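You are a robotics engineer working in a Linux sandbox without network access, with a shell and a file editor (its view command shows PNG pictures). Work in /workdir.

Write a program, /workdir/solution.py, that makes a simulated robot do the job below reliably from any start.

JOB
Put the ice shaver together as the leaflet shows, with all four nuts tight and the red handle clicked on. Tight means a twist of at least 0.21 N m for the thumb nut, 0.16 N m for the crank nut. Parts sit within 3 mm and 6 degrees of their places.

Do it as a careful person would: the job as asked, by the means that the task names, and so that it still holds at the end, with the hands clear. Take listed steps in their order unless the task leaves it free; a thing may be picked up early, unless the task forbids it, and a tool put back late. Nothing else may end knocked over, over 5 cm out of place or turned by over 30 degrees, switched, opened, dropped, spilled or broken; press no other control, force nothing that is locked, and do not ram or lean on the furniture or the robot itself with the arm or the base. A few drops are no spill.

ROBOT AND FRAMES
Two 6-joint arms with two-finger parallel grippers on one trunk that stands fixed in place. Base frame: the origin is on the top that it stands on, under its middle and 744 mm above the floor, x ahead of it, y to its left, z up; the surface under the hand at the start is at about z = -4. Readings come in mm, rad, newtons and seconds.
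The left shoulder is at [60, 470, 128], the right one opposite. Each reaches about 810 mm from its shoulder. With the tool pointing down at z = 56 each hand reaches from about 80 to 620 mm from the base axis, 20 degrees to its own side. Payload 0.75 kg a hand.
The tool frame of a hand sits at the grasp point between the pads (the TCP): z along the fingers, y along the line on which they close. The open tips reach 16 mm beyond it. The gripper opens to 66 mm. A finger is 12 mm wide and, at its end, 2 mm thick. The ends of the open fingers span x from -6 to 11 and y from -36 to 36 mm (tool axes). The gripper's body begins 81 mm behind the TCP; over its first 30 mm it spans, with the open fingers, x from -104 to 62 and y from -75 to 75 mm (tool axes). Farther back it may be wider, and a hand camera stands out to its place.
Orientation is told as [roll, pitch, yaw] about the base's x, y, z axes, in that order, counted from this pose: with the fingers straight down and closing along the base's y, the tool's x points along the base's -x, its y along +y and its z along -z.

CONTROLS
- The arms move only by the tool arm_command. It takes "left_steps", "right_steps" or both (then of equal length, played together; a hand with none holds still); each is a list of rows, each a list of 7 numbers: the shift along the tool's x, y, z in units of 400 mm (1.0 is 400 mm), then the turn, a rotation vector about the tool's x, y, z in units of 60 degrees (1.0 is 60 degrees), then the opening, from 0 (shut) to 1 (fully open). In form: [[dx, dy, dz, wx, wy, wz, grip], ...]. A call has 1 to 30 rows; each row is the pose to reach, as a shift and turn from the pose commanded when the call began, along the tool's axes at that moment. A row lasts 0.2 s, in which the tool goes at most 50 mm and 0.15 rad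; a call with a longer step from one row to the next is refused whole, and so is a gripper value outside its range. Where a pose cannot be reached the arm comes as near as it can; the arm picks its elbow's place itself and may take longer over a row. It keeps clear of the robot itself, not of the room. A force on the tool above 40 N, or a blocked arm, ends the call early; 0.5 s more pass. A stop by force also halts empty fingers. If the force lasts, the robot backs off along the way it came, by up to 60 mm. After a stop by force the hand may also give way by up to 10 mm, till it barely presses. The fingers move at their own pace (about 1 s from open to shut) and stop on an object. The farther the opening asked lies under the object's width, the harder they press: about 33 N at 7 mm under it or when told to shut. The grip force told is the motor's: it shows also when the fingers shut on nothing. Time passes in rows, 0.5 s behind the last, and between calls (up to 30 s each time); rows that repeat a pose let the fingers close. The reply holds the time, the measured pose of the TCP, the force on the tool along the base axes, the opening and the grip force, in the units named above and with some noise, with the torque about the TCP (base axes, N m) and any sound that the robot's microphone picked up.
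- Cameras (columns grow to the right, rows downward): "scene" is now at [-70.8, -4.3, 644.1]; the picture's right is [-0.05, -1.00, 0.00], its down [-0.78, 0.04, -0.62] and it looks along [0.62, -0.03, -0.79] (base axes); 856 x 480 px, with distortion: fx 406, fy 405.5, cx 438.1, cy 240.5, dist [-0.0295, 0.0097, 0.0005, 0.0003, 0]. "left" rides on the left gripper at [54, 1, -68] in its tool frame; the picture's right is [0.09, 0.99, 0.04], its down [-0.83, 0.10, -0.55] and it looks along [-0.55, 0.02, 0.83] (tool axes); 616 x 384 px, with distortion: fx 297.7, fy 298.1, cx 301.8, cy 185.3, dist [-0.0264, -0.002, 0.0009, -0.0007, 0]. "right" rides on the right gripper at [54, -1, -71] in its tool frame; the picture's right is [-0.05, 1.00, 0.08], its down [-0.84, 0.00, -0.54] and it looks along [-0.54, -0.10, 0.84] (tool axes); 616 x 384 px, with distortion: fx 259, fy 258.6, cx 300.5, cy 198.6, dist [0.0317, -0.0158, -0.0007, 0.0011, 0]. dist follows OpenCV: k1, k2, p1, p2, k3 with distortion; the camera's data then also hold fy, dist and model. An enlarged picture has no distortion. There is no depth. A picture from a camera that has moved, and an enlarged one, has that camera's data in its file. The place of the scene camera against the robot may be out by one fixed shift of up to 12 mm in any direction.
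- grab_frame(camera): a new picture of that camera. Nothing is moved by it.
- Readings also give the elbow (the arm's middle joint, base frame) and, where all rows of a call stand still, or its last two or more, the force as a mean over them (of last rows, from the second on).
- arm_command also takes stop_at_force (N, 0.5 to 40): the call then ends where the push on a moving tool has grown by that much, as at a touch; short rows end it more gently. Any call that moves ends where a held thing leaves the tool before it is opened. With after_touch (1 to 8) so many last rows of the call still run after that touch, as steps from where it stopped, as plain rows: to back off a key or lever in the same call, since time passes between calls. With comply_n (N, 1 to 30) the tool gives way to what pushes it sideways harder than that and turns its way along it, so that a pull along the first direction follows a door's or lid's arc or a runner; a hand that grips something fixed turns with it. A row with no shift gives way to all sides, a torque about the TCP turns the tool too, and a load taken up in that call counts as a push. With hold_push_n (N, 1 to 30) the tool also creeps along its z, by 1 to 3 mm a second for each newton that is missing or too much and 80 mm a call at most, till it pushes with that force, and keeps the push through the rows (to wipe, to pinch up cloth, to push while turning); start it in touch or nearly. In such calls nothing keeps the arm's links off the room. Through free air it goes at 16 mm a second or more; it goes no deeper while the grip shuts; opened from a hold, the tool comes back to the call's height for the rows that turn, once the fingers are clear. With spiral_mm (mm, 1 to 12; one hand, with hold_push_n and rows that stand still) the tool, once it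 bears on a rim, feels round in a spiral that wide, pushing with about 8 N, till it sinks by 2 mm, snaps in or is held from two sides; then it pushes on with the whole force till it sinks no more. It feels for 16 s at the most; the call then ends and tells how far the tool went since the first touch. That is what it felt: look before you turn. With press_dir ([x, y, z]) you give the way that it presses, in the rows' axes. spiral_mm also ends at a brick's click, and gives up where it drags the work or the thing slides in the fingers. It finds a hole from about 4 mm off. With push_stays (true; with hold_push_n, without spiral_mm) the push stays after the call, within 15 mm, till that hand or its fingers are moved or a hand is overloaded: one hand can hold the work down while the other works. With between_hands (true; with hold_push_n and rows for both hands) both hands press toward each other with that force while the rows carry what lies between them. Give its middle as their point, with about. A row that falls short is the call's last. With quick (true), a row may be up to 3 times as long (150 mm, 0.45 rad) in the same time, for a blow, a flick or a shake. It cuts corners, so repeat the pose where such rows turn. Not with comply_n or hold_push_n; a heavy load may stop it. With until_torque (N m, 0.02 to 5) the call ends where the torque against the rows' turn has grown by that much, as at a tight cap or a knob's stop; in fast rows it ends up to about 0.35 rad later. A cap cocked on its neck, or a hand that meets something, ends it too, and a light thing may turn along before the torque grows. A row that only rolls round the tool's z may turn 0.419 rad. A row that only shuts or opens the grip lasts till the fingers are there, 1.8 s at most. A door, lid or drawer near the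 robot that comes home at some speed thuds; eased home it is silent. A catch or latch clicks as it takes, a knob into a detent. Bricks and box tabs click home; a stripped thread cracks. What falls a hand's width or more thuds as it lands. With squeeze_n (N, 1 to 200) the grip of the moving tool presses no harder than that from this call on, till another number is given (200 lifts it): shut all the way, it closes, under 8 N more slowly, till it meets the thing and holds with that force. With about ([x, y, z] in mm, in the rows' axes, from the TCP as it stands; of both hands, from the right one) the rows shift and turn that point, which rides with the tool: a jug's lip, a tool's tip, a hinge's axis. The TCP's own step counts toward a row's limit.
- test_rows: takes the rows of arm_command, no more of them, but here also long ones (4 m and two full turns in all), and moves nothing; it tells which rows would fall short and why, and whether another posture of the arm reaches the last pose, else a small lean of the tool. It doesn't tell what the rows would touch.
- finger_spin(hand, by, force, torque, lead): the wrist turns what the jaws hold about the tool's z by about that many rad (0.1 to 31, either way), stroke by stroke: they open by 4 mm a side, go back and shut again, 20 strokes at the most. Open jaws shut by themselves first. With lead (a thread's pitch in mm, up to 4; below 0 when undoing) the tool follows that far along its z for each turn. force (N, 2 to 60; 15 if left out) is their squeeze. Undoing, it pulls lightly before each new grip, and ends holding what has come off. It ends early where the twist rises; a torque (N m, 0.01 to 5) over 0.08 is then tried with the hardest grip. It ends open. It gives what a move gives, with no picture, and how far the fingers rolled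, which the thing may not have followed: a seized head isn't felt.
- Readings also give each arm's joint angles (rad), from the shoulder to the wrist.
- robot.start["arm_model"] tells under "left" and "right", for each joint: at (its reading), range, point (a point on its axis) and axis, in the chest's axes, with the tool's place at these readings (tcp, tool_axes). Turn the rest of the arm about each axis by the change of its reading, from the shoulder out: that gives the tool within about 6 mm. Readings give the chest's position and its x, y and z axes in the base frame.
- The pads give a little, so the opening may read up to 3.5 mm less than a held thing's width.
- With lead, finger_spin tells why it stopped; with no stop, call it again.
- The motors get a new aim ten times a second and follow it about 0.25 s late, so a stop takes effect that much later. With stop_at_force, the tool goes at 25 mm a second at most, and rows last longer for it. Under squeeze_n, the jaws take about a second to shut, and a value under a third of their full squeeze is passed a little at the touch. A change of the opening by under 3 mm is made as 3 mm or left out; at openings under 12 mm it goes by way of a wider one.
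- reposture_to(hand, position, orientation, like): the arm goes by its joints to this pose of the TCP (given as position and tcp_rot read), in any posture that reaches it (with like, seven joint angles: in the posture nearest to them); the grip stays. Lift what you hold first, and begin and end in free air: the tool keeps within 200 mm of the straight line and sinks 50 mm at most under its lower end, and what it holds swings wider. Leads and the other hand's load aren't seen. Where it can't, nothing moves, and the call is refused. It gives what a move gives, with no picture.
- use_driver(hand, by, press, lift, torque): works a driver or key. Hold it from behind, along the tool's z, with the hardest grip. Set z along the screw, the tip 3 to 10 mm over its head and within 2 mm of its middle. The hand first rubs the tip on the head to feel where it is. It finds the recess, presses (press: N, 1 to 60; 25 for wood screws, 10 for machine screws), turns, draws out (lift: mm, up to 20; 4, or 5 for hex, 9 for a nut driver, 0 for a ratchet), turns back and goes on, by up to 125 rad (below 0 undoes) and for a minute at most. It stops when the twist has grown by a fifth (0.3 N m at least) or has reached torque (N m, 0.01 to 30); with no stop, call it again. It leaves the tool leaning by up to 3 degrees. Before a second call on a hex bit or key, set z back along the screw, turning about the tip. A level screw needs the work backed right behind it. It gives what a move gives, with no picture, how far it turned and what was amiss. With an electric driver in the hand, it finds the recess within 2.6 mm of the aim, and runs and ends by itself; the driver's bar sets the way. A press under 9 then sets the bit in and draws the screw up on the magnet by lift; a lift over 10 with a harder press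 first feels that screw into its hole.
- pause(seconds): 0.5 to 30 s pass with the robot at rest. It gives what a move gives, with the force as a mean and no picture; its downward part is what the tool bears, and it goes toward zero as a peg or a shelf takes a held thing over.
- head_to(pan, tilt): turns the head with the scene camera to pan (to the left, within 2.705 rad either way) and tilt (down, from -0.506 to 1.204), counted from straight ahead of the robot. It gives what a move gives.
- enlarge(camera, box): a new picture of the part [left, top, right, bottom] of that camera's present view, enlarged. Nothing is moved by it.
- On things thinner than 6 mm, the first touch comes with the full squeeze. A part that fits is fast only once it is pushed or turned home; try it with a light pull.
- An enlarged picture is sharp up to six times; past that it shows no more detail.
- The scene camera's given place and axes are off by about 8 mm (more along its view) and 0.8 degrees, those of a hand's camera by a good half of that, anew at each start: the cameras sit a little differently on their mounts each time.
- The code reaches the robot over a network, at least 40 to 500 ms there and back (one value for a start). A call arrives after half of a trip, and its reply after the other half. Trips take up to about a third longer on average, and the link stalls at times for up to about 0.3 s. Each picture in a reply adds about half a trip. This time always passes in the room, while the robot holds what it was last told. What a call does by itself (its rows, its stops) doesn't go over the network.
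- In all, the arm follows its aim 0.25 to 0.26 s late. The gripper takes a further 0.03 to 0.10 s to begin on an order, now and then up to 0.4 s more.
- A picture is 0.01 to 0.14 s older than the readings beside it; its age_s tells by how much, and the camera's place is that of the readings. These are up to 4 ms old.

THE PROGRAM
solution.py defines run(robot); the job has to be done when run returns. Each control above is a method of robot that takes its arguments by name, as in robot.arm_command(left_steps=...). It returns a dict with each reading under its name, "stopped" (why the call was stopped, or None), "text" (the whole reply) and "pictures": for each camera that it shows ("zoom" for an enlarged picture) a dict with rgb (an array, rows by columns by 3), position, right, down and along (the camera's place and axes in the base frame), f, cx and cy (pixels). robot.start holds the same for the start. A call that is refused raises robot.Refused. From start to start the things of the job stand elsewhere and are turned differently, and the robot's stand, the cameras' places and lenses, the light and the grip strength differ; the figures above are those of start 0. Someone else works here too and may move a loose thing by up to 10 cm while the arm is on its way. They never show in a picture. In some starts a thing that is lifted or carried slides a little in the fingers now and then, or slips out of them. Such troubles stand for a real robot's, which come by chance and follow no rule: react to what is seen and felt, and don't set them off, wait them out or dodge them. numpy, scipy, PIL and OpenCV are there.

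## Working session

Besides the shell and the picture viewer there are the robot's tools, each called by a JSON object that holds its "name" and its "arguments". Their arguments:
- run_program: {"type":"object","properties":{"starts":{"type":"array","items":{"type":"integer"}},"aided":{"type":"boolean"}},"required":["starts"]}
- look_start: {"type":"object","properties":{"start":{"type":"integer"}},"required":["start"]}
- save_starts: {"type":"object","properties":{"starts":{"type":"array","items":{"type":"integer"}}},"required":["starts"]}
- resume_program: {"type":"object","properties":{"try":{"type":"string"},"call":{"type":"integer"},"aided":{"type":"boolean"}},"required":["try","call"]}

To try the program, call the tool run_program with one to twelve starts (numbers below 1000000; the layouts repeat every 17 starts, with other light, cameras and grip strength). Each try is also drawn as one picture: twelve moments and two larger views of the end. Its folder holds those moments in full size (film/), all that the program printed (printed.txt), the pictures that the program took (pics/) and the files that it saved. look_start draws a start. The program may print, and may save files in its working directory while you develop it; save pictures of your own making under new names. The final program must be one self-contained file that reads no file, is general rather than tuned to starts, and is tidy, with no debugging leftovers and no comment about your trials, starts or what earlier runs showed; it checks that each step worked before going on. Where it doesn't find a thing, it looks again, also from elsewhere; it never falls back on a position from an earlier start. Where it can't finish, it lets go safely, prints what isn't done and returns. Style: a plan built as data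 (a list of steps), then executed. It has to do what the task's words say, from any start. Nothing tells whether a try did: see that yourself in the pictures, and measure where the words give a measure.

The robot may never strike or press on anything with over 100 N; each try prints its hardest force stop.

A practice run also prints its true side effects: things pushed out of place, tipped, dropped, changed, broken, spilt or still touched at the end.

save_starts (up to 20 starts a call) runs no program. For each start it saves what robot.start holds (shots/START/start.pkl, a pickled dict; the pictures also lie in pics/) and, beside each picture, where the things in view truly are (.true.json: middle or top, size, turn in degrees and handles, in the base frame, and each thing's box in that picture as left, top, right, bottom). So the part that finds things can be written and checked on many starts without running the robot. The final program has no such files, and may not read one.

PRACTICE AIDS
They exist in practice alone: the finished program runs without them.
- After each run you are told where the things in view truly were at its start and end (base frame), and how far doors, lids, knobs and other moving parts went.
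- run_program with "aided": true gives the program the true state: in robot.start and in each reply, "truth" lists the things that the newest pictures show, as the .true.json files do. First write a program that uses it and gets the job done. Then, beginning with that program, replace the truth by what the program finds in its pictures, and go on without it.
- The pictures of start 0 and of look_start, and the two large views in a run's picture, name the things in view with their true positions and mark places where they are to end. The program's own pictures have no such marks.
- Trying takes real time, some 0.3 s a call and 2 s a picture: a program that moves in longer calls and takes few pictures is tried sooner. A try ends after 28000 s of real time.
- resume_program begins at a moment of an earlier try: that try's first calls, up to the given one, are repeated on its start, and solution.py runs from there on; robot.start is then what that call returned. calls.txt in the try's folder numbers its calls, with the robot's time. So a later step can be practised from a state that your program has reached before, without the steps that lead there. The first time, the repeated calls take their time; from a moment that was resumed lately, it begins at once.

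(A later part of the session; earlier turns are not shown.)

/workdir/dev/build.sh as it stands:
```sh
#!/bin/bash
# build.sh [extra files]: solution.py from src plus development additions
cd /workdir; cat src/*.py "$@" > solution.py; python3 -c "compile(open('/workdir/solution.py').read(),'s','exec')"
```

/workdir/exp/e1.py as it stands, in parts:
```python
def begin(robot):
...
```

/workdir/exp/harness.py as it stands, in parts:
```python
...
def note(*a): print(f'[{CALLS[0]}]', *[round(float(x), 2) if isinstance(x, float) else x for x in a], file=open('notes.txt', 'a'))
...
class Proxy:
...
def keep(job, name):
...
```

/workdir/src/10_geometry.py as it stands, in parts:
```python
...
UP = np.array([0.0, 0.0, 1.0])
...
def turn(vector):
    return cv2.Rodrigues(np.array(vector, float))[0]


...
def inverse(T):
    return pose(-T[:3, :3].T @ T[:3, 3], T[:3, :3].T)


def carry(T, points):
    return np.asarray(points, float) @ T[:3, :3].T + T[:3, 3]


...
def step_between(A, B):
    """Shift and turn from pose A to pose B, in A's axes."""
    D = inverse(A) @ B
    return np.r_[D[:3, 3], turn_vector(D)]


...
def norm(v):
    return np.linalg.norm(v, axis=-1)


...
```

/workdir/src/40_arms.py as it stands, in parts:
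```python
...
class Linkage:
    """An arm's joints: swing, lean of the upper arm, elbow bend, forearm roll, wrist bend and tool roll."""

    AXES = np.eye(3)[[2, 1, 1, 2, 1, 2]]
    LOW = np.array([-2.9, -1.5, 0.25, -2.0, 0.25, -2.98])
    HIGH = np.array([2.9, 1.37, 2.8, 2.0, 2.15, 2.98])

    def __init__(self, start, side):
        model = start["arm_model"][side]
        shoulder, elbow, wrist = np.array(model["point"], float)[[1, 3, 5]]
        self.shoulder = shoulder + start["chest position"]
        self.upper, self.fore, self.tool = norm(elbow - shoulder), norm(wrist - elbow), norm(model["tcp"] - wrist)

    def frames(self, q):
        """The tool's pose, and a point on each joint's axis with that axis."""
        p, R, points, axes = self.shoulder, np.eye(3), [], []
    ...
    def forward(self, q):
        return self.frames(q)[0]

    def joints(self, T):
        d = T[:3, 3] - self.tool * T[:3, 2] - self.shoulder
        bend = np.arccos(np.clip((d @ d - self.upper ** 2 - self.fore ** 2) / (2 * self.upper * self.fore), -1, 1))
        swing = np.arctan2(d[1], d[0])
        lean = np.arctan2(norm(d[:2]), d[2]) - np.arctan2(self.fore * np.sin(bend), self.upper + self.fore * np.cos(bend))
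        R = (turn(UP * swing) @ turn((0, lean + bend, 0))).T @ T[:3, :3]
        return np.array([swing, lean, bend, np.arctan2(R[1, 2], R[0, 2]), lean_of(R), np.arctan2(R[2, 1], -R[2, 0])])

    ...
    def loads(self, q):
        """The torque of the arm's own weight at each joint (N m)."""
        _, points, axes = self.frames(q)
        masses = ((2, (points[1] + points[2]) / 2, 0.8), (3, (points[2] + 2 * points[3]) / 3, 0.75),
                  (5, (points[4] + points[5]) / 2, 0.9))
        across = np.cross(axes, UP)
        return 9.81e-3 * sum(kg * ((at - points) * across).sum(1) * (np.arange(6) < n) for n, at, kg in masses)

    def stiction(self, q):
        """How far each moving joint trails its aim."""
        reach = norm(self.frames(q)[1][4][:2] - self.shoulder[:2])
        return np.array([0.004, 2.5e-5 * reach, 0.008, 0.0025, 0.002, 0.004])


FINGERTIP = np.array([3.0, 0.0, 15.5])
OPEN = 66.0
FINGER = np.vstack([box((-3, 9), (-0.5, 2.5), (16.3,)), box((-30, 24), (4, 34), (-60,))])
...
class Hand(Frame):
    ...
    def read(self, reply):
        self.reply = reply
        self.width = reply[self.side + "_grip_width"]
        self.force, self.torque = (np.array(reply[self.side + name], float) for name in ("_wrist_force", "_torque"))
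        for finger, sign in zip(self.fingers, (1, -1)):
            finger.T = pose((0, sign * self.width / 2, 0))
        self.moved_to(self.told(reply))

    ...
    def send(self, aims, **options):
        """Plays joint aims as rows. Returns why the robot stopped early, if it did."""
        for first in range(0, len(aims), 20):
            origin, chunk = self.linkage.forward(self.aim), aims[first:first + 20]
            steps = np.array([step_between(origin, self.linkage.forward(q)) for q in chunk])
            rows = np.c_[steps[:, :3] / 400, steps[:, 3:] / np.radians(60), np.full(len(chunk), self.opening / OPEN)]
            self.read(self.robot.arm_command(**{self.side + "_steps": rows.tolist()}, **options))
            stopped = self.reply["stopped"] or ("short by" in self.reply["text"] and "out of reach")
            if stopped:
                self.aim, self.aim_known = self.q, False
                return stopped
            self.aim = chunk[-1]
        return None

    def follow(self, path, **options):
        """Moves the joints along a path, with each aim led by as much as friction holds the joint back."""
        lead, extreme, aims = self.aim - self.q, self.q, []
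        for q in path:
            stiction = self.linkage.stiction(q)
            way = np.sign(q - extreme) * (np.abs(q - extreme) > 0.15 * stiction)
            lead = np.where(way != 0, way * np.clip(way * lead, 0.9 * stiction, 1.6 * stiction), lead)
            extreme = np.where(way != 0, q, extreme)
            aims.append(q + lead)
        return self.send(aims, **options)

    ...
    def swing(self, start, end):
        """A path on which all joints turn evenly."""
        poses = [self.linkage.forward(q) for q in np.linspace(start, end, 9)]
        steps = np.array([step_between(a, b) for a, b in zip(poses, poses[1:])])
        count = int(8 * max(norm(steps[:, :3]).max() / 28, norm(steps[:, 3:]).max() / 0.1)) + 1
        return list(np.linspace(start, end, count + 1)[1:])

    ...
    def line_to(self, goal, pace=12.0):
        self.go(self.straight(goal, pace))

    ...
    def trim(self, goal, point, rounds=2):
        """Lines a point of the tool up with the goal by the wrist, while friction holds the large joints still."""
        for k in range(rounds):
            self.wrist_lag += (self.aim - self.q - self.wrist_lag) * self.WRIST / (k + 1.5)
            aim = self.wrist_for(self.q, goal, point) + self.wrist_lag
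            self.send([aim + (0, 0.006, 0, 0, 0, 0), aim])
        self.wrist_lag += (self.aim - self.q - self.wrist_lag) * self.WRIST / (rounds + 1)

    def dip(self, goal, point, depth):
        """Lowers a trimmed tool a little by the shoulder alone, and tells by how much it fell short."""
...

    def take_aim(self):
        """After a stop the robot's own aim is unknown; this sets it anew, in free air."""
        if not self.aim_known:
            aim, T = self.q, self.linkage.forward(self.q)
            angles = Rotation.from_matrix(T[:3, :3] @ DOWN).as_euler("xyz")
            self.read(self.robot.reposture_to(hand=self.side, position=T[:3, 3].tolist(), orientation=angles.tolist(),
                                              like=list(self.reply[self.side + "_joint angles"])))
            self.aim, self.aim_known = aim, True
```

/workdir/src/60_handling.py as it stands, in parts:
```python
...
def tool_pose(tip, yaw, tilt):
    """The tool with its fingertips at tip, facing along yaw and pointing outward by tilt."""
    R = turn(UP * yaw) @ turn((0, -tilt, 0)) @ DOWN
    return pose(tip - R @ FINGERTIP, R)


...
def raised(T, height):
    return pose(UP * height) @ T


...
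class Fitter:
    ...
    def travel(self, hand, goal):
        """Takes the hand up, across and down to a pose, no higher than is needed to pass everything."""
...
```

```bash
cd /workdir; cat runs/015_start16/notes.txt runs/015_start3/notes.txt | cut -c1-250; cat > dev/an3.py <<'EOF'
exec(open('/workdir/dev/tools.py').read())
np.set_printoptions(precision=1)
for s in (16,3):
    log,model,chest=pickle.load(open(f'/workdir/runs/015_start{s}/log.pkl','rb'))
    Ls={k:Linkage({'arm_model':model,'chest position':chest},k) for k in('left','right')}
    print([l[2].round(2).tolist() for l in log[:2]], Ls['left'].tool)
    for a,b in zip(log[2::2],log[3::2]):
        L=Ls[a[0]]; q=(a[2]+b[2])/2; la,lb=a[2]-a[3],b[2]-b[3]; c=(la+lb)/2; hw=(lb-la)/2*np.sign(b[2]-a[2])
        T,P,A=L.frames(q); J=np.r_[np.cross(A,T[:3,3]-P).T/1000,A.T]
        ta,tb=(J.T@np.r_[x[4],x[5]] for x in (a,b))
        print(a[0][0],q,'c',c*1e3,'e',J@c*1e3,'hw',hw*1e3,'tau/10',10*(tb-ta)/2*np.sign(b[2]-a[2]))
EOF
python3 dev/an3.py | sed 's/  */ /g'
```

```text
[[0.88, 0.35, 1.07, -0.0, 1.75, 0.87], [-0.93, 0.63, 0.65, -0.0, 1.88, -0.92]] 199.75147058282198
r [ 1.1 0.4 1.1 0.1 1.5 -0.9] c [-2.7 -0.6 -7.4 5.5 3.6 -5.3] e [0.4 0.5 2.6 6.8 2.2 3. ] hw [ 1.6 14.3 15.6 4.9 5. 4.1] tau/10 [ -0.2 7.3 -32.5 -2.3 21.7 -0.7]
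r [ 0.3 0.1 1.4 -0.1 1.5 0.7] c [ 3.6 1.1 -7.9 -11. 4.3 2.2] e [ 1. -0.6 2.3 -9.1 -6.3 0.1] hw [ 7. 12.2 5.4 2.6 -3.2 5.4] tau/10 [ -2.1 -13.5 -13.4 -1. 0.9 -1.1]
r [ 0.7 0.2 1.5 0.2 1.5 -1.5] c [ 6.8 -2.2 2.1 -4.5 -2.7 4.7] e [-1.2 1. 0. -2.1 -4.4 2.1] hw [4.6 8.1 8. 4.6 5.3 4.6] tau/10 [ -2.7 -13.3 -12.7 -1.5 -1.3 -1.3]
r [ 0.9 0.8 0.6 0. 1.6 -0.1] c [-0.9 -7. -5.5 3.5 -3.3 -1.1] e [ 0.5 0.9 5.7 14.4 -7.5 0.7] hw [ 2.5 11. 9. 1. 4. 5.9] tau/10 [ -3.4 -16.5 -5.5 0.3 -3.7 -0.9]
r [ 0.9 0.1 1.4 0. 1.5 -0. ] c [ 0.8 6.1 -12.1 -0.3 7. 0.3] e [ 0.8 1.3 1.6 -0.9 0.5 0.4] hw [ 4.6 10.9 12.4 1.4 3.6 6.5] tau/10 [ -1.9 6.6 -29.6 1.5 16.6 -1.1]
r [ 1. 0.7 0.7 0. 1.7 -0.9] c [ 1.4 -0.6 -6.6 2.8 1.1 0.8] e [-0.7 1.3 2.3 6.7 -1.1 1.2] hw [ 3.6 16.4 -1.1 1. -0.4 7.1] tau/10 [ 0.5 -13.2 -3.7 -1.3 -4.2 -1.2]
r [ 1.4 0.4 1.2 -0.2 1.6 1.6] c [ -5.7 0.4 -10.4 7.5 1.2 -8.9] e [1.2 1.4 2.7 8.5 5.8 2.7] hw [ 4.6 12.4 9.7 3.9 1.4 5.1] tau/10 [ 2.6 5.4 -30.4 2.2 19.6 -1.1]
r [ 1.3 -0. 1.6 -0.1 1.4 0.6] c [ -8.2 2.3 -4.7 11. -2.6 -11.7] e [1. 1.3 0.6 6.1 7.6 3. ] hw [2.8 9.8 8.6 1.9 3.6 6.6] tau/10 [ 0.4 4.3 -25.5 0.1 -15.5 -1. ]
r [ 1. 0.5 0.9 0.2 1.6 -1.2] c [ 1.2 -5.5 0.4 4.1 -3.3 0.1] e [-1.2 0.8 2.6 9.2 -1.2 1. ] hw [ 1.8 15.3 12.9 7.8 4.4 10.8] tau/10 [ -5.9 9.2 -36. 0.6 26.2 -1.1]
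r [ 1.1 0.3 1.3 -0. 1.6 0.4] c [ 0.8 -7. 2.1 4.6 0.7 2.9] e [-1.7 -0.5 2.1 5.9 2. -2. ] hw [4.6 7.9 7.2 2.5 6.2 4.2] tau/10 [ -0.9 -13.4 -12.3 -1.8 -2.1 -1.2]
r [ 1.1 0.5 0.9 0.1 1.7 -0.6] c [-2.3 1.4 -5.2 6.9 0.3 -1. ] e [0.1 0.9 1.1 6.3 4. 0.4] hw [ 2.7 12.8 6.6 1.2 -0.8 6.6] tau/10 [ -1.8 -15. -10.6 0.5 1.1 -0.9]
r [ 0.8 0. 1.4 -0. 1.6 0.3] c [ 2.9 4.3 -9.9 2.4 5.1 2.7] e [-0.2 1.8 1.6 2.2 1.5 0.5] hw [1.7 6.5 8.2 1.5 1.8 5.6] tau/10 [ -1.4 -11.6 -13.2 0.9 -2.3 -0.8]
r [ 1.4 0.5 0.9 0. 1.7 -0.1] c [-8.2 -6.4 -3.2 13.3 -0.5 -8.3] e [ 1.1 -0.4 4. 12. 10.5 2.7] hw [7. 8.9 4.6 5.3 4.6 7. ] tau/10 [ -2. 8. -31.3 0.8 -24.4 -1.1]
r [ 1.4 0.6 0.8 0. 1.6 -0.4] c [-2.1 -6.6 -2.6 12.2 -4.5 -3.6] e [-1.3 0.9 4.3 15.4 9.4 3.2] hw [ 4.1 15.7 14.3 -0.5 6. 8. ] tau/10 [ -0.2 12.6 -38.9 0.6 29.8 -1.2]
r [ 0.7 -0. 1.7 0. 1.4 -0.2] c [-3.7 5.2 -6.3 -1. 3.2 -5.2] e [ 1.8 -0.3 0.3 -2.4 0.5 1.5] hw [ 3.1 8.6 6.6 1.5 -0.7 5.4] tau/10 [ -2.2 -11.8 -12.3 -2.6 1.1 -1.2]
r [ 1. 0.5 1. 0.1 1.6 -0.9] c [ 0.1 -6.2 0.7 5.6 -4.7 0.9] e [-0.9 0.8 2.7 11.6 -0.2 -0.8] hw [ 2.3 10.8 6.4 1.5 -0.6 4.9] tau/10 [ -2.2 8. -35.3 -1.1 24.4 -0.7]
r [ 1.1 0.5 1. -0.1 1.7 1.4] c [ -0.9 0.2 -10.2 4.1 3.9 2.2] e [-0.1 0.9 2.9 7.3 1.2 -2.7] hw [5.9 8.6 5.5 3.4 0.4 6.9] tau/10 [ 1.3 7.9 -33.2 0.4 22.7 -1. ]
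r [ 1.5 0. 1.6 -0.2 1.5 1.2] c [-9.5 1.4 -2.6 9.7 -5.5 -7.3] e [ 1.2 1.3 0.1 5.7 8.8 -1.4] hw [ 3.9 9.2 7.2 -0.1 1.9 6. ] tau/10 [ -1.9 -12.3 -13.4 -2.2 -2.3 -1. ]
r [ 0.3 -0.1 1.6 -0.1 1.3 0.2] c [ 8. 0.8 -8.6 -13.2 0.1 9.9] e [ 1.7 0.7 2.9 -7.7 -10.8 -1.3] hw [2.9 7.6 5.1 1.4 4.9 8.4] tau/10 [ -1.8 4.7 -25.2 0.5 -15.2 -1. ]
r [ 0.1 -0. 1.6 -0. 1.3 0.1] c [ 3. 0.1 -3.2 -14.1 -4.7 4.9] e [ 1.8 -1.4 1.4 -11.6 -9.7 -0.9] hw [2.8 3.6 3.3 2.6 5.1 5.1] tau/10 [ -2.4 4.4 -25.8 -0.6 -16.2 -0.9]
r [ 0. -0. 1.4 0.1 1.7 -0.8] c [ 14.5 -4.7 -2.1 -14.8 -1.5 13.8] e [ -0.4 1.5 1.9 -13.3 -7.8 -1.6] hw [ 4.2 2.8 11.4 3.8 -0.2 6.7] tau/10 [ -2.2 -11.2 -12.8 1.3 -1.4 -0.4]
r [ 1.2 0.3 1.4 0.2 1.4 -1.4] c [-7.2 -0. -5.2 10.7 1.1 -7.1] e [ 1.2 0.8 2. 8.9 7.5 -1.1] hw [ 5.7 8. 13.7 0.1 3.1 3.6] tau/10 [ -2. -15.5 -14.1 1.2 2.2 -1.1]
l [-0.1 -0.2 1.6 0.1 1.5 -0.5] c [-17.8 3.4 -10.7 20.8 4.6 -15.1] e [ 1.5 -1.4 3.1 16. -7.1 0.5] hw [6.1 6.2 9.1 2.3 1.1 6. ] tau/10 [ -0.5 5.4 -24.8 2.8 13.2 -1. ]
l [-0.3 0.1 1.4 0. 1.4 -0.2] c [-14.2 2.4 -13.1 18. 3.7 -12.5] e [ 1.7 -2. 3.4 13.8 -11.1 -1.3] hw [ 4.4 10.9 12.4 2.6 5. 5.2] tau/10 [ -1.7 5.7 -28.3 0.3 15.5 -1.1]
l [-1. 0.2 1.4 0.2 1.5 -1.5] c [ 1.4 8. -16.5 -1.2 10. 0.6] e [ 1.4 -1.6 2.1 0.6 1.7 2.8] hw [ 2.5 9.8 12.4 2.2 -2. 2.4] tau/10 [ -5.2 3.2 -26.1 -1.1 -17.2 -1. ]
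l [-0.2 0.1 1.3 -0.1 1.7 1.5] c [-12.5 3.6 -11.5 11.9 4.6 -7.6] e [ 0.7 -1.9 2. 10.9 -5.3 -3.5] hw [5.7 8.3 7.6 1.6 4.5 6.6] tau/10 [ -2.2 -10.8 -10.2 2. -0.1 -1.2]
l [-0.1 -0.1 1.8 0.1 1.3 -0.3] c [ -8. 5. -13.3 19.6 4.3 -10.1] e [ 2.8 1. 3.1 16.4 -7.1 0.6] hw [3.9 3.7 8.9 0.8 0.8 5.6] tau/10 [ -1.9 -10.5 -12.3 -0.1 -3. -0.6]
l [-1.1 0. 1.4 0. 1.7 -1. ] c [ 2. 6.1 -6.7 -1.2 1.6 3.4] e [ 1.1 -1.3 0.1 0.5 1.5 -1.5] hw [1.6 8.7 8.2 1.7 1.4 4.7] tau/10 [ -1.9 4.7 -26.1 -1.7 13.5 -1. ]
l [-0.7 0.4 1.1 0. 1.6 -0.1] c [ 4.1 0.7 -7. 4.2 -1.8 4.5] e [ 3. 0.9 1.9 -1.9 -9. -0.1] hw [3.4 9.9 5.8 3.3 4.2 5. ] tau/10 [ -1.6 -14.3 -9.7 -0.7 -0.3 -1.2]
l [-0.7 0.2 1.5 -0. 1.4 0. ] c [-6.7 3.9 -8.1 6.6 4.8 -7.9] e [ 0. -1.7 1.1 4.6 -3.4 0.5] hw [3.4 8.9 8.7 4.5 1.9 5.2] tau/10 [ -2.4 -13.6 -12.2 -2.8 0.1 -1.2]
l [-1.4 -0.1 1.6 0.2 1.5 -1.1] c [12.2 5.7 -4.1 -8.5 -2.5 9.4] e [ 2.1 -1. -0.7 0.1 7.4 1.8] hw [4.2 7.4 9.4 3.2 2.3 4.8] tau/10 [ -5. 4.3 -24.8 -0.7 -14.5 -0.9]
l [-1.4 0. 1.6 -0.1 1.4 0.4] c [ 11.7 3.6 -6.6 -15.4 2.1 10. ] e [ 1.2 -1.3 1.1 -4.2 13.2 1.8] hw [3.7 8.3 7.6 2.9 0.9 5. ] tau/10 [ -0.9 4.4 -26.1 0.8 14.5 -1.2]
[[1.05, 0.5, 0.71, 0.0, 1.96, 1.05], [-0.91, 0.54, 0.76, 0.0, 1.86, -0.9]] 199.7553253357717
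r [ 1.1 0.4 1.1 0.1 1.5 -0.9] c [-0.2 -4.5 -0.6 3.4 -3.6 3. ] e [-0.3 0.7 2.3 9.2 -1. -3.4] hw [4.9 9.9 8.4 2.8 1.1 6.2] tau/10 [ -0.4 7.2 -32.5 -2.5 21.5 -0.9]
r [ 0.3 0.1 1.4 -0.1 1.5 0.7] c [ 5.9 -1.5 -5.3 -11.2 1.8 6. ] e [ 0.5 0. 2.4 -7.9 -8.9 -1.2] hw [ 4.9 9.9 5.5 2.1 -1.8 5.9] tau/10 [ -2.3 -12.1 -13.1 -0.2 1.7 -0.8]
r [ 0.7 0.2 1.5 0.2 1.5 -1.5] c [ 2.5 1.1 -7.3 -4. 1.6 4.3] e [ 0.9 1. 1.7 -0.4 -5.5 -1.2] hw [ 6.3 10.5 7.8 3.1 2.5 1.6] tau/10 [ -2.1 -12.6 -11.8 -1.3 -1.1 -1. ]
r [ 0.9 0.8 0.6 0. 1.6 -0.1] c [ 0.7 -10.7 12.7 -2.5 -6.3 -0.8] e [-0.7 -1. 1.9 1.7 -4.7 1. ] hw [ 3.3 10.3 4.5 1. 2.8 3.9] tau/10 [ -1.3 -14.7 -4.7 -0.2 -3.6 -0.8]
r [ 0.9 0.1 1.4 0. 1.5 -0. ] c [ 2.1 2.4 -5.5 -4.7 2.4 2.9] e [ 0.6 0.5 0.9 -2.3 -3.6 -1.2] hw [ 5.7 6.5 6.9 2.8 -1. 3.6] tau/10 [ -1.8 5.3 -27.7 0.8 15.8 -0.8]
r [ 1. 0.7 0.7 0. 1.7 -0.9] c [ 1.6 -8.5 3.4 -1. -3.7 -0.5] e [-0.7 -0. 3.3 6.7 -5.7 1.8] hw [ 5.6 11.8 7. 2.4 -0.7 2.3] tau/10 [ -2.1 -18. -13.6 -0.6 3.1 -0.7]
r [ 1.4 0.4 1.2 -0.2 1.6 1.6] c [-1.5 -1.6 -2. 3.5 -2.4 -1.4] e [0.1 0.7 1.1 6.3 2.3 0.3] hw [ 5.6 13. 12.3 4. 4.9 4.6] tau/10 [ 2. 5.6 -30.8 2. 19.9 -0.8]
r [ 1.3 -0. 1.6 -0.1 1.4 0.6] c [-3.6 5.3 -8.5 5.6 2.4 -2.5] e [ 0.6 1.6 0.9 2. 4.8 -1.7] hw [ 4.9 9.6 11. -1.2 -1.2 5.5] tau/10 [ -0.6 5.2 -26.4 0.7 -15.5 -1. ]
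r [ 1. 0.5 0.9 0.2 1.6 -1.2] c [ 1.6 -2.7 -4.3 0.2 -1.5 0.7] e [-0.3 1. 2.6 7.1 -4.4 0.7] hw [ 3.6 12.4 10.4 4.9 2.9 6.3] tau/10 [ -6.9 8.2 -34.5 -0.6 25.4 -0.7]
r [ 1.1 0.3 1.3 -0. 1.6 0.4] c [ 0.4 0.9 -3.2 -1. -2.3 2.8] e [ 0.6 1. 0.6 3.5 -3.1 -2.3] hw [3.8 7.8 5. 2.3 0.5 5.3] tau/10 [ -1.4 -11.7 -9.6 -1.7 -1.3 -0.9]
r [ 1.1 0.5 0.9 0.1 1.7 -0.6] c [ 1.1 -2.2 -3.1 0.8 -0.9 0.6] e [-0.5 0.5 2. 5.8 -2.2 0.6] hw [6.1 9. 9.3 2.7 0.8 2.7] tau/10 [ -3.4 -16.5 -14. 1.4 2.7 -0.6]
r [ 0.8 0. 1.4 -0. 1.6 0.3] c [ 5.7 5.2 -7.2 -6.6 0.7 4.3] e [ 0.9 1.6 0.6 -3.4 -5.3 0.3] hw [5.9 7.8 8.6 3.3 3.5 3.3] tau/10 [ -2.8 -12.6 -14. 1.6 -2. -0.8]
r [ 1.4 0.5 0.9 0. 1.7 -0.1] c [-4.1 -4.1 -2.3 6.8 -4.1 -2.4] e [ 0.6 0.5 2.7 11.4 4.6 -0.4] hw [5.9 8.4 6.3 4.4 2.3 6.6] tau/10 [ -2.2 9.2 -35.2 0.8 -26.9 -1. ]
r [ 1.4 0.6 0.8 0. 1.6 -0.4] c [-3. -6.9 -1.1 9.3 -3.6 -1.8] e [-0.3 0.3 4. 13. 7.1 0. ] hw [ 4.4 12. 9. 1.3 1.4 3.1] tau/10 [ -0.6 11.5 -38.1 0.7 29.7 -0.9]
r [ 0.7 -0. 1.7 0. 1.4 -0.2] c [ 6.4 3.3 -7.9 -10.7 3.6 8.9] e [ 1.1 0.8 1.4 -7. -6.7 -1.4] hw [ 6. 5.4 12.4 0.7 3.4 4.6] tau/10 [ -2.9 -11.5 -13.7 -3. 1.5 -0.9]
r [ 1. 0.5 1. 0.1 1.6 -0.9] c [ 0.3 -3.4 -1. -0.3 -4.4 3.5] e [ 0.3 0.7 1.9 7.3 -4.4 -3.5] hw [ 4.3 11. 7.7 3.1 0.8 2.4] tau/10 [ -3.4 8.9 -34.3 -1.5 23.1 -0.8]
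r [ 1.1 0.5 1. -0.1 1.7 1.4] c [-0.5 -4.6 0.2 2.1 -1.6 0.2] e [-0.3 -0.2 1.9 6.4 -0.6 -0.3] hw [ 5. 13.6 13. 2.1 4.3 5.8] tau/10 [ -2.1 7.9 -33.2 1.7 22.8 -1.1]
r [ 1.5 0. 1.6 -0.2 1.5 1.2] c [-4.8 4.9 -9. 7.3 1.1 -7.9] e [0.2 1.9 0.9 1.8 6.5 2.7] hw [3.7 7.9 8. 0.7 3.2 6.1] tau/10 [ -2.6 -11.5 -13.5 -1. -2.4 -0.9]
r [ 0.3 -0.1 1.6 -0.1 1.3 0.2] c [ 14.7 1.3 -11.2 -22.8 4.3 18.1] e [ 1.4 1. 3.5 -15.3 -11.2 -2.7] hw [ 5.5 7.6 8.8 -0.5 2.3 3.5] tau/10 [ -3.5 4.6 -26.4 1.5 -15.5 -0.9]
r [ 0.1 -0. 1.6 -0. 1.3 0.1] c [ 10.2 -3.4 -8.3 -17.3 -0.3 11.6] e [ 1.5 0.4 4.2 -12.4 -14.3 -0.2] hw [5.1 6.8 7.1 1.8 5.1 6.5] tau/10 [ -3. 5.4 -27.3 -1. -15.9 -0.6]
r [ 0. -0. 1.4 0.1 1.7 -0.8] c [ 17.8 -2.1 -11.3 -16.8 3.7 18. ] e [ 0.3 2.1 3.9 -15. -9.1 -2.5] hw [7.3 8. 8.3 4.5 0.3 5.2] tau/10 [ -2.2 -10.9 -13.2 0.9 -3. -0.6]
r [ 1.2 0.3 1.4 0.2 1.4 -1.4] c [-0.1 -0.3 -4.7 3.5 0.8 1.4] e [-0.3 1.1 1.7 5. 1.7 -1.6] hw [ 4.6 10. 8.1 2.3 0. 3.9] tau/10 [ -1.7 -13.9 -13.8 0.9 1.9 -0.9]
l [-0.1 -0.2 1.6 0.1 1.5 -0.5] c [-17.4 5.1 -13. 20.4 5.7 -12.8] e [ 1.9 -1.4 3.3 16.3 -6.4 -1.3] hw [ 6.7 4.4 7. 4.8 -1.1 8.7] tau/10 [ -0.9 5.5 -27.2 2.9 13.6 -1. ]
l [-0.3 0.1 1.4 0. 1.4 -0.2] c [-12.1 0.7 -10.3 16.5 2.5 -11.6] e [ 1.3 -1.5 3.2 12.4 -11. -0.2] hw [ 2.9 7.4 7.8 0.2 -0.7 5.5] tau/10 [ -2. 6.1 -30.2 0.4 17. -1. ]
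l [-1. 0.2 1.4 0.2 1.5 -1.5] c [ 1.3 2.5 -6.3 2.3 -1. 1.4] e [ 1.6 -0.9 1.1 -2.6 -4.3 -0.3] hw [4.2 9.3 7.9 2.2 2.9 4.7] tau/10 [ -4.8 4.1 -28.4 -0.7 -17.5 -1.2]
l [-0.2 0.1 1.3 -0.1 1.7 1.5] c [-12.4 5.2 -13.6 13.9 4. -12.1] e [ 1.5 -1.6 2.1 12.6 -6.3 1.5] hw [4.5 8.2 8.2 2.9 3.2 5.2] tau/10 [ -1.6 -11.4 -13. 2. -2.7 -1.1]
l [-0.1 -0.1 1.8 0.1 1.3 -0.3] c [-12.1 4.7 -13.4 19.7 4.6 -12.1] e [ 2.6 -0.3 3.2 16. -7.2 -1.6] hw [ 4.1 7.7 10.4 3.6 0.4 4.6] tau/10 [ -0.2 -11.6 -15. 0.5 -4.1 -0.7]
l [-1.1 0. 1.4 0. 1.7 -1. ] c [ 4.5 3.3 -4.8 -3.6 0.5 5.3] e [ 1.1 -0.7 0.4 -2.3 2.7 -1.1] hw [ 3.5 6.5 7.7 -0.3 0.6 1.9] tau/10 [ -2.9 4.6 -28.1 -1.6 15. -0.9]
l [-0.7 0.4 1.1 0. 1.6 -0.1] c [-2.7 -1.8 -4.8 5.8 1.7 -2.2] e [ 0.2 -0.2 2.2 1. -7.4 -0. ] hw [ 4.4 11.7 8.9 2.7 2.4 5.9] tau/10 [ -1.5 -17.6 -14.5 -0.8 -2.7 -0.9]
l [-0.7 0.2 1.5 -0. 1.4 0. ] c [-2.3 3. -5.8 4. 1.6 -4.6] e [ 0.9 -0.9 0.7 1.7 -3.3 1.8] hw [ 3.6 10.4 7.4 3.1 -1.9 6.1] tau/10 [ -1.8 -13.3 -12.6 -2.4 0.8 -1.3]
l [-1.4 -0.1 1.6 0.2 1.5 -1.1] c [10. 2.4 -4.5 -6.6 -1.7 9.1] e [ 1.8 -0.6 0.5 -2.6 5. 0.3] hw [ 5.5 7.9 10.4 3.6 0.4 4.9] tau/10 [ -5.4 5.1 -26.4 -1.2 -15.2 -1.2]
l [-1.4 0. 1.6 -0.1 1.4 0.4] c [ 9.9 2.7 -8.8 -12.7 4.6 10.7] e [ 1.1 -1.1 2. -4.2 10.3 -0.7] hw [ 7.7 7.4 10.4 4.2 1.3 2.7] tau/10 [ -1.1 5.5 -30.5 0.3 16.5 -1.2]cat: runs/015_start16/notes.txt: No such file or directory
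cat: runs/015_start3/notes.txt: No such file or directory
```

```bash
cd /workdir; cat > dev/an3.py <<'EOF'
exec(open('/workdir/dev/tools.py').read())
from scipy.optimize import least_squares
np.set_printoptions(precision=2)
D=[]
for s in (16,3):
    log,model,chest=pickle.load(open(f'/workdir/runs/015_start{s}/log.pkl','rb'))
    Ls={k:Linkage({'arm_model':model,'chest position':chest},k) for k in('left','right')}; q0={l[0]:l[2] for l in log[:2]}
    for a,b in zip(log[2::2],log[3::2]):
        L=Ls[a[0]]; q=(a[2]+b[2])/2; la,lb=a[2]-a[3],b[2]-b[3]; c=(la+lb)/2; hw=(lb-la)/2*np.sign(b[2]-a[2])
        T,P,A=L.frames(q); J=np.r_[np.cross(A,T[:3,3]-P).T/1000,A.T]
        D.append((q,q0[a[0]],J,c,hw,L.loads(q),np.sign(b[2]-a[2])))
C=np.array([d[3] for d in D])*1e3; print('raw',C.std(0))
def pred(x,mode):
    out=[]
    for q,q0,J,c,hw,ld,_ in D:
        Wi=np.diag([x[0]]*3+[x[1]]*3); Ji=np.linalg.inv(J)
        p=Ji@Wi@Ji.T@(q-q0)
        if mode>0: p=p+np.array([0,x[2],x[3],0,x[4],0])*ld
        if mode>1: p=p+np.array([0,x[5],x[6],0,x[7],0])
        if mode>2: p=p+Ji@np.array([0,0,x[8],0,0,0])
        out.append(p)
    return np.array(out)
for mode in range(4):
    r=least_squares(lambda x:(pred(x,mode)-C).ravel(),np.ones(9)*.1); print(mode,r.x,np.sqrt((r.fun.reshape(-1,6)**2).mean(0)), 'task',np.sqrt(np.mean([(d[2]@e)**2 for d,e in zip(D,r.fun.reshape(-1,6))],0)))
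H=np.array([d[4] for d in D])*1e3; LD=np.abs([d[5] for d in D]); print(H.mean(0),H.std(0))
for j in (1,2,3,4): print(j,np.polyfit(LD[:,j],H[:,j],1),LD[:,j].min(),LD[:,j].max())
EOF
python3 dev/an3.py | sed 's/  */ /g'
```

```text
raw [7.49 4.23 4.89 9.97 3.45 7.45]
0 [-0.17 -0.95 0.1 0.1 0.1 0.1 0.1 0.1 0.1 ] [5.89 3.9 5.89 9.39 4.03 5.96] task [1.01 0.82 2.06 8.55 6.93 2.04]
1 [ -0.11 -1.58 -0.36 -0.65 -15.03 0.1 0.1 0.1 0.1 ] [6.06 3.31 5.19 9.17 3.76 6.23] task [0.82 0.75 1.14 7.14 5.38 2.61]
2 [-0.1 -1.7 -1.23 -7.38 -0.95 5.11 27.91 -1.91 0.1 ] [6.14 3.04 5.07 9.15 3.54 6.3 ] task [0.8 0.75 1.05 6.71 5.75 2.79]
3 [-0.1 -1.71 -1.22 -7.14 -0.98 5.09 26.59 -1.6 -0.09] [6.15 3.04 5.07 9.14 3.54 6.3 ] task [0.8 0.75 1.05 6.7 5.75 2.79]
[4.41 9.28 8.47 2.44 1.89 5.22] [1.45 2.76 2.8 1.62 2.25 1.66]
1 [1.33 2.02] 3.311007606846442 8.683795454556988
2 [-0.48 10.48] 4.0636662413223 4.365875704222345
3 [3.82 2.16] 0.0041586090065464845 0.2150696767130782
4 [-0.87 1.96] 0.0002986161960760155 0.24550404371223125
```

```bash
cd /workdir; cat > dev/an3.py <<'EOF'
exec(open('/workdir/dev/tools.py').read())
from scipy.optimize import least_squares
np.set_printoptions(precision=2)
D=[];Q0=[]
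for s in (16,3):
    log,model,chest=pickle.load(open(f'/workdir/runs/015_start{s}/log.pkl','rb'))
    Ls={k:Linkage({'arm_model':model,'chest position':chest},k) for k in('left','right')}; q0={l[0]:len(Q0)+i for i,l in enumerate(log[:2])}; Q0+=[(Ls[l[0]],l[2]) for l in log[:2]]
    for a,b in zip(log[2::2],log[3::2]):
        L=Ls[a[0]]; q=(a[2]+b[2])/2; la,lb=a[2]-a[3],b[2]-b[3]; c=(la+lb)/2
        D.append((q,q0[a[0]],c))
for L,q in Q0: print(q, (q[1]+q[2]+q[4]-np.pi)*1e3, (q[0]-q[5])*1e3,q[3]*1e3, L.loads(q),L.forward(q)[:3,3])
def sag(x,L,q): return (L.loads(q)*np.array([0,x[0],x[1],x[2],x[2],0])+np.array([0,x[3],0,0,0,0]))*1e-3
def res(x,mode):
    out=[]
    for a,i,c in D:
        L,q0=Q0[i]; f=np.array([0,x[4],x[5],0,x[6],0])*1e-3*(mode>0)
        if mode>1: f=f+x[7+6*i:13+6*i]*1e-3
        A=L.forward(q0-sag(x,L,q0)+f)@inverse(L.forward(q0))@L.forward(a); at=L.joints(A)
        out.append(at+sag(x,L,at)-(a-c))
    return np.r_[np.ravel(out)*1e3,x[7:]*.5]
for mode in range(3):
    r=least_squares(res,np.zeros(31),args=(mode,)); print(mode,r.x[:7],np.sqrt((r.fun[:-24].reshape(-1,6)**2).mean(0)))
print(r.x[7:].reshape(4,6))
EOF
python3 dev/an3.py | sed 's/  */ /g'
```

```text
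[ 0.88 0.35 1.07 -0. 1.75 0.87] 22.021756233793433 7.144639071815617 -0.15501127528025405 [ 0. 6.16 4.05 0. -0.02 0. ] [ 312.3 -163.6 262. ]
[-0.93 0.63 0.65 -0. 1.88 -0.92] 22.007311361605275 -6.867506958112224 -0.85008380098667 [ 0. 7.54 3.93 0. -0.02 0. ] [338. 100.3 261.6]
[1.05 0.5 0.71 0. 1.96 1.05] 21.954128349134905 5.088333476829465 0.044149614962956496 [ 0. 6.76 3.83 -0. -0.02 0. ] [ 268.9 -103.5 303.9]
[-0.91 0.54 0.76 0. 1.86 -0.9 ] 23.587027725041843 -7.361274573056131 0.8250287816550829 [ 0. 7.11 3.95 -0. -0.02 0. ] [331.5 121.6 270.2]
0 [ 1.53 2. 10.72 3.89 14.79 24.93 26.39] [2.47 2.55 4.96 1.93 2.83 2.96]
1 [ 2.14 1.89 15.16 2.12 0.99 3.93 -2.01] [2.48 2.24 3.89 1.88 2.81 2.95]
2 [ 2.09 2.06 10.35 2.35 1.19 3.47 -0.94] [2.42 2.05 3.29 1.72 2.6 2.87]
[[ 0.67 -0.74 1.8 -1.59 0.28 0.62]
 [-0.75 -0.46 1.63 -0.75 -0.96 -0.97]
 [-0.26 1.29 -3.1 -0.06 0.9 -0.68]
 [ 0.32 -0.09 -0.34 -1.73 -0.22 -1.29]]
```

```bash
cd /workdir; python3 - <<'EOF'
import re
p='src/40_arms.py'; s=open(p).read()
s=s.replace('''    def stiction(self, q):
        """How far each moving joint trails its aim."""
        reach = norm(self.frames(q)[1][4][:2] - self.shoulder[:2])
        return np.array([0.004, 2.5e-5 * reach, 0.008, 0.0025, 0.002, 0.004])
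''','''    def stiction(self, q):
        """How far each moving joint trails its aim."""
        return np.array([4.4, 2 + 1.3 * self.loads(q)[1], 8.5, 2.4, 1.9, 5.2]) / 1000

    def command(self, q):
        """The pose to ask for, so that the arm sags to the joints q."""
        return self.forward(q - self.SOFTNESS * self.loads(q))
''')
s=s.replace('''    HIGH = np.array([2.9, 1.37, 2.8, 2.0, 2.15, 2.98])
''','''    HIGH = np.array([2.9, 1.37, 2.8, 2.0, 2.15, 2.98])
    SOFTNESS = np.array([0, 2.1, 2.0, 10, 10, 0]) / 1000
''')
s=s.replace('''            origin, chunk = self.linkage.forward(self.aim), aims[first:first + 20]
            steps = np.array([step_between(origin, self.linkage.forward(q)) for q in chunk])''','''            origin, chunk = self.linkage.command(self.aim), aims[first:first + 20]
            steps = np.array([step_between(origin, self.linkage.command(q)) for q in chunk])''')
s=s.replace('''            lead = np.where(way != 0, way * np.clip(way * lead, 0.9 * stiction, 1.6 * stiction), lead)''','''            lead = np.where(way != 0, way * stiction, lead)''')
i=s.index('    def take_aim(self):')
s=s[:i]+'''    def take_aim(self):
        """After a stop the robot's own aim is unknown; a small move to and fro in free air shows it."""
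        if not self.aim_known:
            start, lags = self.aim, []
            for aim in (start + 3 * self.linkage.stiction(start) * (1, -1, -1, -1, 1, 1), start):
                self.send(self.swing(self.aim, aim) + [aim])
                lags.append(self.aim - self.q)
            self.aim, self.aim_known = self.aim - np.mean(lags, 0), True


'''
open(p,'w').write(s)
EOF
cat > exp/r.py <<'EOF'
def run(robot):
    robot = Proxy(robot); F = begin(robot); keep(F,'begun'); h=F.right; L=h.linkage
    rng=np.random.default_rng(0)
    for p,yaw,tilt in (((160,-100,60),.9,0),((200,40,130),1.3,.2),((380,-330,170),0,0),((330,-80,240),.7,.4)):
        F.travel(h,tool_pose(np.array(p)+UP*40,yaw,tilt))
        for k in range(5):
            G=tool_pose(np.array(p)+rng.uniform(-3,3,3),yaw,tilt); e=lambda: (carry(h.T,FINGERTIP)-carry(G,FINGERTIP))@turn(UP*h.q[0]); E=[]
            h.line_to(raised(G,32),20); h.line_to(raised(G,4),8); E.append(e())
            h.trim(G,FINGERTIP); E.append(e())
            if k<4: h.dip(G,FINGERTIP,E[-1][2]+5); E.append(e())
            h.line_to(raised(G,-18),6); E.append(e())
            note(*[x.round(1) for x in E],(h.wrist_lag[3:]*1000).round())
EOF
dev/build.sh exp/harness.py exp/e1.py exp/r.py
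```

```text
(no output)
```

{"name": "run_program", "arguments": {"starts": [16], "aided": true}}

```text
start 16: the program ran to its end; ended at 250 s after 180 calls; force stops 0; side effects: none; picture: runs/016_start16/film.png
truly, at the start (base frame, mm): shaver base middle [384.0, -79.0, 55.0], turned -104.0 degrees; steel ice cup middle [309.0, 69.0, 31.0], turned -121.0 degrees; shaver leg middle [470.0, 309.0, 45.0], turned -155.0 degrees; shaver leg middle [424.0, 298.0, 45.0], turned -117.0 degrees; shaver leg middle [368.0, 272.0, 45.0], turned -110.0 degrees; shaver deck middle [436.0, 174.0, 18.0], turned 93.0 degrees; grating disc middle [457.0, -280.0, 13.0], turned -127.0 degrees; ice chamber middle [461.0, -383.0, 36.0], turned -100.0 degrees; spiked pusher middle [461.0, -450.0, 64.0], turned 128.0 degrees; chamber head middle [385.0, -363.0, 16.0], turned -113.0 degrees; brass bush middle [392.0, -276.0, 16.0], turned -91.0 degrees; crank arm middle [327.0, -303.0, 26.0], turned -89.0 degrees; thumb nut middle [281.0, 274.0, 12.0], turned -50.0 degrees; thumb nut middle [284.0, 215.0, 12.0], turned 155.0 degrees; thumb nut middle [333.0, -381.0, 12.0], turned 33.0 degrees; crank nut middle [308.0, 140.0, 12.0], turned 139.0 degrees
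truly, at the end (base frame, mm): shaver base middle [384.0, -79.0, 55.0], turned -104.0 degrees; steel ice cup middle [309.0, 69.0, 31.0], turned -121.0 degrees; shaver leg middle [470.0, 309.0, 45.0], turned -155.0 degrees; shaver leg middle [424.0, 298.0, 45.0], turned -117.0 degrees; shaver leg middle [368.0, 272.0, 45.0], turned -110.0 degrees; shaver deck middle [436.0, 174.0, 18.0], turned 93.0 degrees; grating disc middle [457.0, -280.0, 13.0], turned -127.0 degrees; ice chamber middle [461.0, -383.0, 36.0], turned -100.0 degrees; spiked pusher middle [461.0, -450.0, 64.0], turned 128.0 degrees; chamber head middle [385.0, -363.0, 16.0], turned -113.0 degrees; brass bush middle [392.0, -276.0, 16.0], turned -91.0 degrees; crank arm middle [327.0, -303.0, 26.0], turned -89.0 degrees; thumb nut middle [281.0, 274.0, 12.0], turned -50.0 degrees; thumb nut middle [284.0, 215.0, 12.0], turned 155.0 degrees; thumb nut middle [333.0, -381.0, 12.0], turned 33.0 degrees; crank nut middle [308.0, 140.0, 12.0], turned 139.0 degrees
```

```bash
cd /workdir; d=$(ls -d runs/*/ | tail -1); tail -24 $d/notes.txt | cut -c1-200; tail -45 $d/moves.txt | sed 's/  */ /g' | cut -d'F' -f1 | head -30
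```

```text
[52] localise left 0.04 0.71 [-0.63  1.81 -0.24  0.18  0.02  0.04]
[55] scale [-1.07 -1.41] [0.51 0.42]
[55] size 100.0 -12.32
[55] === STATE begun t 71.3 cpu 36
[64] [-1.7  0.5  3.2] [0.4 0.3 2.9] [ 0.9  0.2 -3.7] [ -2.    0.4 -18.7] [ 1. -4. -2.]
[70] [-1.2  1.   4.1] [ 0.9 -0.4  3.2] [ 0.7 -0.3 -4.9] [ -1.3  -0.6 -18.1] [ 1. -4. -3.]
[76] [-0.1 -0.3  4.5] [ 0.8 -0.5  4.3] [ 1.2  0.7 -4.5] [ -0.9  -0.8 -18.8] [ 4. -4. -5.]
[82] [-0.8 -0.9  2.5] [0.1 0.6 2.6] [ 1.1  0.7 -5. ] [ -1.2   0.9 -19.4] [ 3. -2. -5.]
[87] [-1.4 -0.   3.4] [-0.2 -0.1  3.3] [ -1.7   0.3 -17.6] [ 5. -4. -6.]
[95] [-1.7  0.6  3.9] [0.9 1.  2.7] [ 0.6 -0.2 -4.6] [  0.3   2.2 -19.2] [ 1. -2. -3.]
[101] [-2.4 -1.9  2.3] [ 1.1 -0.3  2.6] [ 1.5 -0.4 -5.4] [ -1.   -0.2 -19.5] [ 1. -1.  1.]
[107] [-0.5  0.9  6.3] [ 1.8 -1.2  6.2] [-0.5  0.4 -7.2] [  0.3   0.1 -20.9] [ 2. -0.  3.]
[113] [-1.   0.8  4.7] [-1.3  0.6  1.2] [ 0.1  0.5 -5.4] [ -1.5   0.4 -19.6] [-1.  2.  1.]
[118] [-1.8 -0.2  3. ] [-0.3 -0.4  1.6] [ -1.    0.  -19.7] [-2. -1.  1.]
[126] [ 1.3 -0.4  2.7] [ 0.2 -0.5  2.2] [ 0.5  1.2 -4.1] [ -1.4  -0.5 -18.4] [ 3.  0. -3.]
[132] [-1.   0.7  3.4] [0.6 1.  3.1] [ 0.6 -0.4 -3.4] [ -1.5  -0.4 -18.8] [-2. -2.  2.]
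[138] [-0.7  0.   3.9] [-0.1  0.1  3. ] [ 0.6 -0.2 -4. ] [ -0.2  -0.5 -18. ] [ 1. -2.  2.]
[144] [-0.1 -0.1  6.5] [-0.  -0.1  6.3] [ 0.5  0.  -4.4] [ -0.   -0.9 -18. ] [ 1. -2.  2.]
[149] [ 0.7 -1.   4.7] [0.6 0.1 3.9] [  0.6  -0.4 -18.3] [ 2. -3.  1.]
[157] [ 0.7 -0.1  3. ] [1.3 0.5 3. ] [ 0.9 -0.5 -7.4] [  0.6   0.6 -19.1] [-0. -3. -1.]
[163] [-0.5 -0.5  2.7] [ 1.8 -1.   3.1] [-0.5 -0.6 -6.6] [ -1.4  -0.2 -19.9] [-2.  1.  7.]
[169] [0.  0.1 2.8] [ 0.7 -0.3  2.5] [ 2.2  0.  -4.8] [  0.8   0.1 -20.4] [-0. -4.  6.]
[175] [-0.4  0.3  2.1] [-0.8 -0.1  2.1] [ 1.   0.3 -4. ] [  0.    0.2 -20.4] [-0. -3.  1.]
[180] [-0.8 -0.5  1.9] [ 0.4 -0.5  1.7] [  0.5   0.9 -19.7] [2. 2. 1.]
136 right 2 daim [ 0.6 0.5 2.1 -0.2 -2.9 0.4] dq [-0.1 -0.6 1.1 1.5 -4.4 -0.3] lag [ 0.1 0.6 -1.1 0. -1.6 2.1] 
137 right 3 daim [-0.1 30.2 1.1 -0.3 4. -0.2] dq [-0.8 22.3 -0.8 -0.3 2.7 -0.5] lag [ 0.8 8.6 0.8 0.1 -0.3 2.4] 
138 right 3 daim [ -7.7 -25.9 64.7 6.4 -70.6 -10.9] dq [ -3.5 -6.9 54.8 3.4 -64.9 -4.2] lag [ -3.4 -10.4 10.8 3.1 -6. -4.3] 
139 right 3 daim [ -3.5 -21.8 -148.3 0.1 156.9 -3.8] dq [ -1.4 -17.5 -133.2 0.4 155.1 -4.2] lag [ -5.5 -14.7 -4.4 2.8 -4.2 -3.8] 
140 right 4 daim [ -0.5 0.9 102.4 -0. -96.6 10.1] dq [ -3.2 -6.1 88.5 2.5 -98.9 1.2] lag [-2.8 -7.8 9.5 0.3 -1.9 5. ] 
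141 right 2 daim [ 2.8 7.8 -9.5 0.4 -0.6 -3.1] dq [-0.4 0.3 0.7 0. -1. -0.4] lag [ 0.4 -0.3 -0.7 0.7 -1.5 2.3] 
142 right 2 daim [-0.4 0.3 0.7 0.8 -0.6 -1.2] dq [ 0.3 0.1 -0.4 -0. 0.4 0.3] lag [-0.3 -0.1 0.4 1.5 -2.4 0.8] 
143 right 4 daim [ 0.3 40.6 -0.4 -0.3 7.4 -0.5] dq [-0.1 32.5 1.1 0.6 3.1 0.2] lag [ 0.1 8. -1.1 0.6 1.9 0.1] 
144 right 3 daim [ 5.8 -30.2 70.4 -5.7 -79.3 -0.5] dq [ 1. -10.6 56.9 -6.3 -69.9 1.1] lag [ 4.9 -11.7 12.4 1.2 -7.5 -1.5] 
145 right 3 daim [ -13.8 -17.1 -167.4 4.9 171.2 -10.6] dq [ -2.5 -14.6 -154.1 -0.9 169.3 -8.3] lag [ -6.3 -14.1 -0.9 7. -5.5 -3.8] 
146 right 4 daim [ -0.5 23.5 102.5 -0. -96.6 10.1] dq [ -5.6 4.5 87.3 4.5 -96. 0.1] lag [-1.3 4.9 14.2 2.5 -6.1 6.2] 
147 right 2 daim [ 1.3 -4.9 -14.2 4.4 4.6 -4. ] dq [ 0.8 1.9 0.4 5.2 -0.1 3.1] lag [-0.8 -1.9 -0.4 1.7 -1.3 -0.9] 
148 right 2 daim [ 0.8 1.9 0.4 -1.5 1.3 -1.4] dq [ 0.6 0.2 -0.2 -1.9 0.8 0.9] lag [-0.6 -0.2 0.2 2.1 -0.8 -3.1] 
149 right 4 daim [ 6.3 14.8 75.1 -7.7 -79. -5.2] dq [ 1.9 11.6 62.1 -5.7 -73.8 -2.8] lag [ 3.9 2.9 13.2 0.1 -5.9 -5.6] 
150 right 6 daim [ 2.7 12.2 -461.7 -0.1 440.9 0.2] dq [ 4.1 6. -426.3 -1.2 425. -9.3] lag [ 2.5 9. -22.2 1.2 10. 3.9] 
151 right 11 daim [ 652. 190.5 -170.1 -161.2 -388.6 -55.4] dq [ 650.9 191.3 -186.6 -159.8 -368.8 -47.7] lag [ 3.6 8.2 -5.8 -0.2 -9.8 -3.8] 
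152 right 1 daim [-16.6 -27. 50.5 7. -27.5 -3.2] dq [-11.4 -7.2 34.2 5. -34.3 -2.3] lag [ -1.5 -11.7 10.6 1.8 -3.1 -4.7] 
153 right 4 daim [ 7.7 -14.6 112.9 -7.9 -97.3 25.6] dq [ 2.1 -10.6 110. -4.8 -94.4 19.5] lag [ 4.1 -15.6 13.5 -1.3 -5.9 1.5] 
154 right 2 daim [ -4.1 15.6 -13.5 1.7 4.8 -5.2] dq [ 0.1 -0.9 1.1 -0.5 4.3 0. ] lag [-0.1 0.9 -1.1 0.9 -5.4 -3.7] 
155 right 2 daim [ 0.1 -0.9 1.1 0.1 -1.8 -1.4] dq [ 0.1 1.3 -1. 2.6 -6.7 -4. ] lag [-0.1 -1.3 1. -1.6 -0.4 -1.2] 
156 right 3 daim [ 0.1 28.1 -1. -0.7 13. -2.4] dq [-1.3 20.2 0.9 -1.9 12.4 -1.3] lag [ 1.3 6.6 -0.9 -0.3 0.3 -2.3] 
157 right 2 daim [ -0.1 -47.3 92.5 -4.7 -89.8 21. ] dq [ 1.2 -27. 81.4 -2.7 -86.9 11. ] lag [ 0.1 -13.8 10.3 -2.3 -2.6 7.7] 
158 right 3 daim [ 20.8 43.5 -217.7 5.8 181.6 -23. ] dq [ 17.4 17. -188.6 2.9 171.9 -12.5] lag [ 3.4 12.7 -18.8 0.5 7. -2.8] 
159 right 4 daim [ -9.9 -35.2 130.7 -7.9 -101.3 26.2] dq [ -5.5 -9.4 101.8 0.3 -87.4 10.2] lag [ -1. -13.1 10.1 -7.7 -6.8 13.2] 
160 right 2 daim [ 1. 13.1 -10.1 4.6 -1.2 0.2] dq [ 0.1 -1.8 3.4 -2.4 -12.2 6.1] lag [-0.1 1.8 -3.4 -0.7 4.2 7.3] 
161 right 2 daim [ 0.1 -1.8 3.4 1.6 0.3 -0.3] dq [-0.4 1.2 -1. -0.1 -1.2 1.6] lag [ 0.4 -1.2 1. 1. 5.7 5.5] 
162 right 4 daim [-0.4 28.3 -1. 2.5 14. -3.5] dq [-0.4 16. 3. 2.7 17.5 0.6] lag [ 0.4 11.1 -3. 0.7 2.3 1.3] 
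163 right 2 daim [ 7.1 -44.4 87.2 -12.3 -86.9 16. ] dq [ 0.4 -24.8 82.4 -4.2 -83.6 7.1] lag [ 7.2 -8.5 1.8 -7.4 -1. 10.2] 
164 right 3 daim [ -0. 39.3 -194.5 11.9 159.9 -38.2] dq [ 2.2 22.8 -177.2 7.7 154.4 -26.1] lag [ 5. 8.1 -15.5 -3.2 4.4 -1.9] 
165 right 4 daim [ -0.5 -33.7 128.5 -8.2 -100.6 26.1] dq [ 0.3 -10.9 101.1 -10.3 -88.8 15.4] lag [ 4.2 -14.6 11.9 -1.1 -7.4 8.9] 
```

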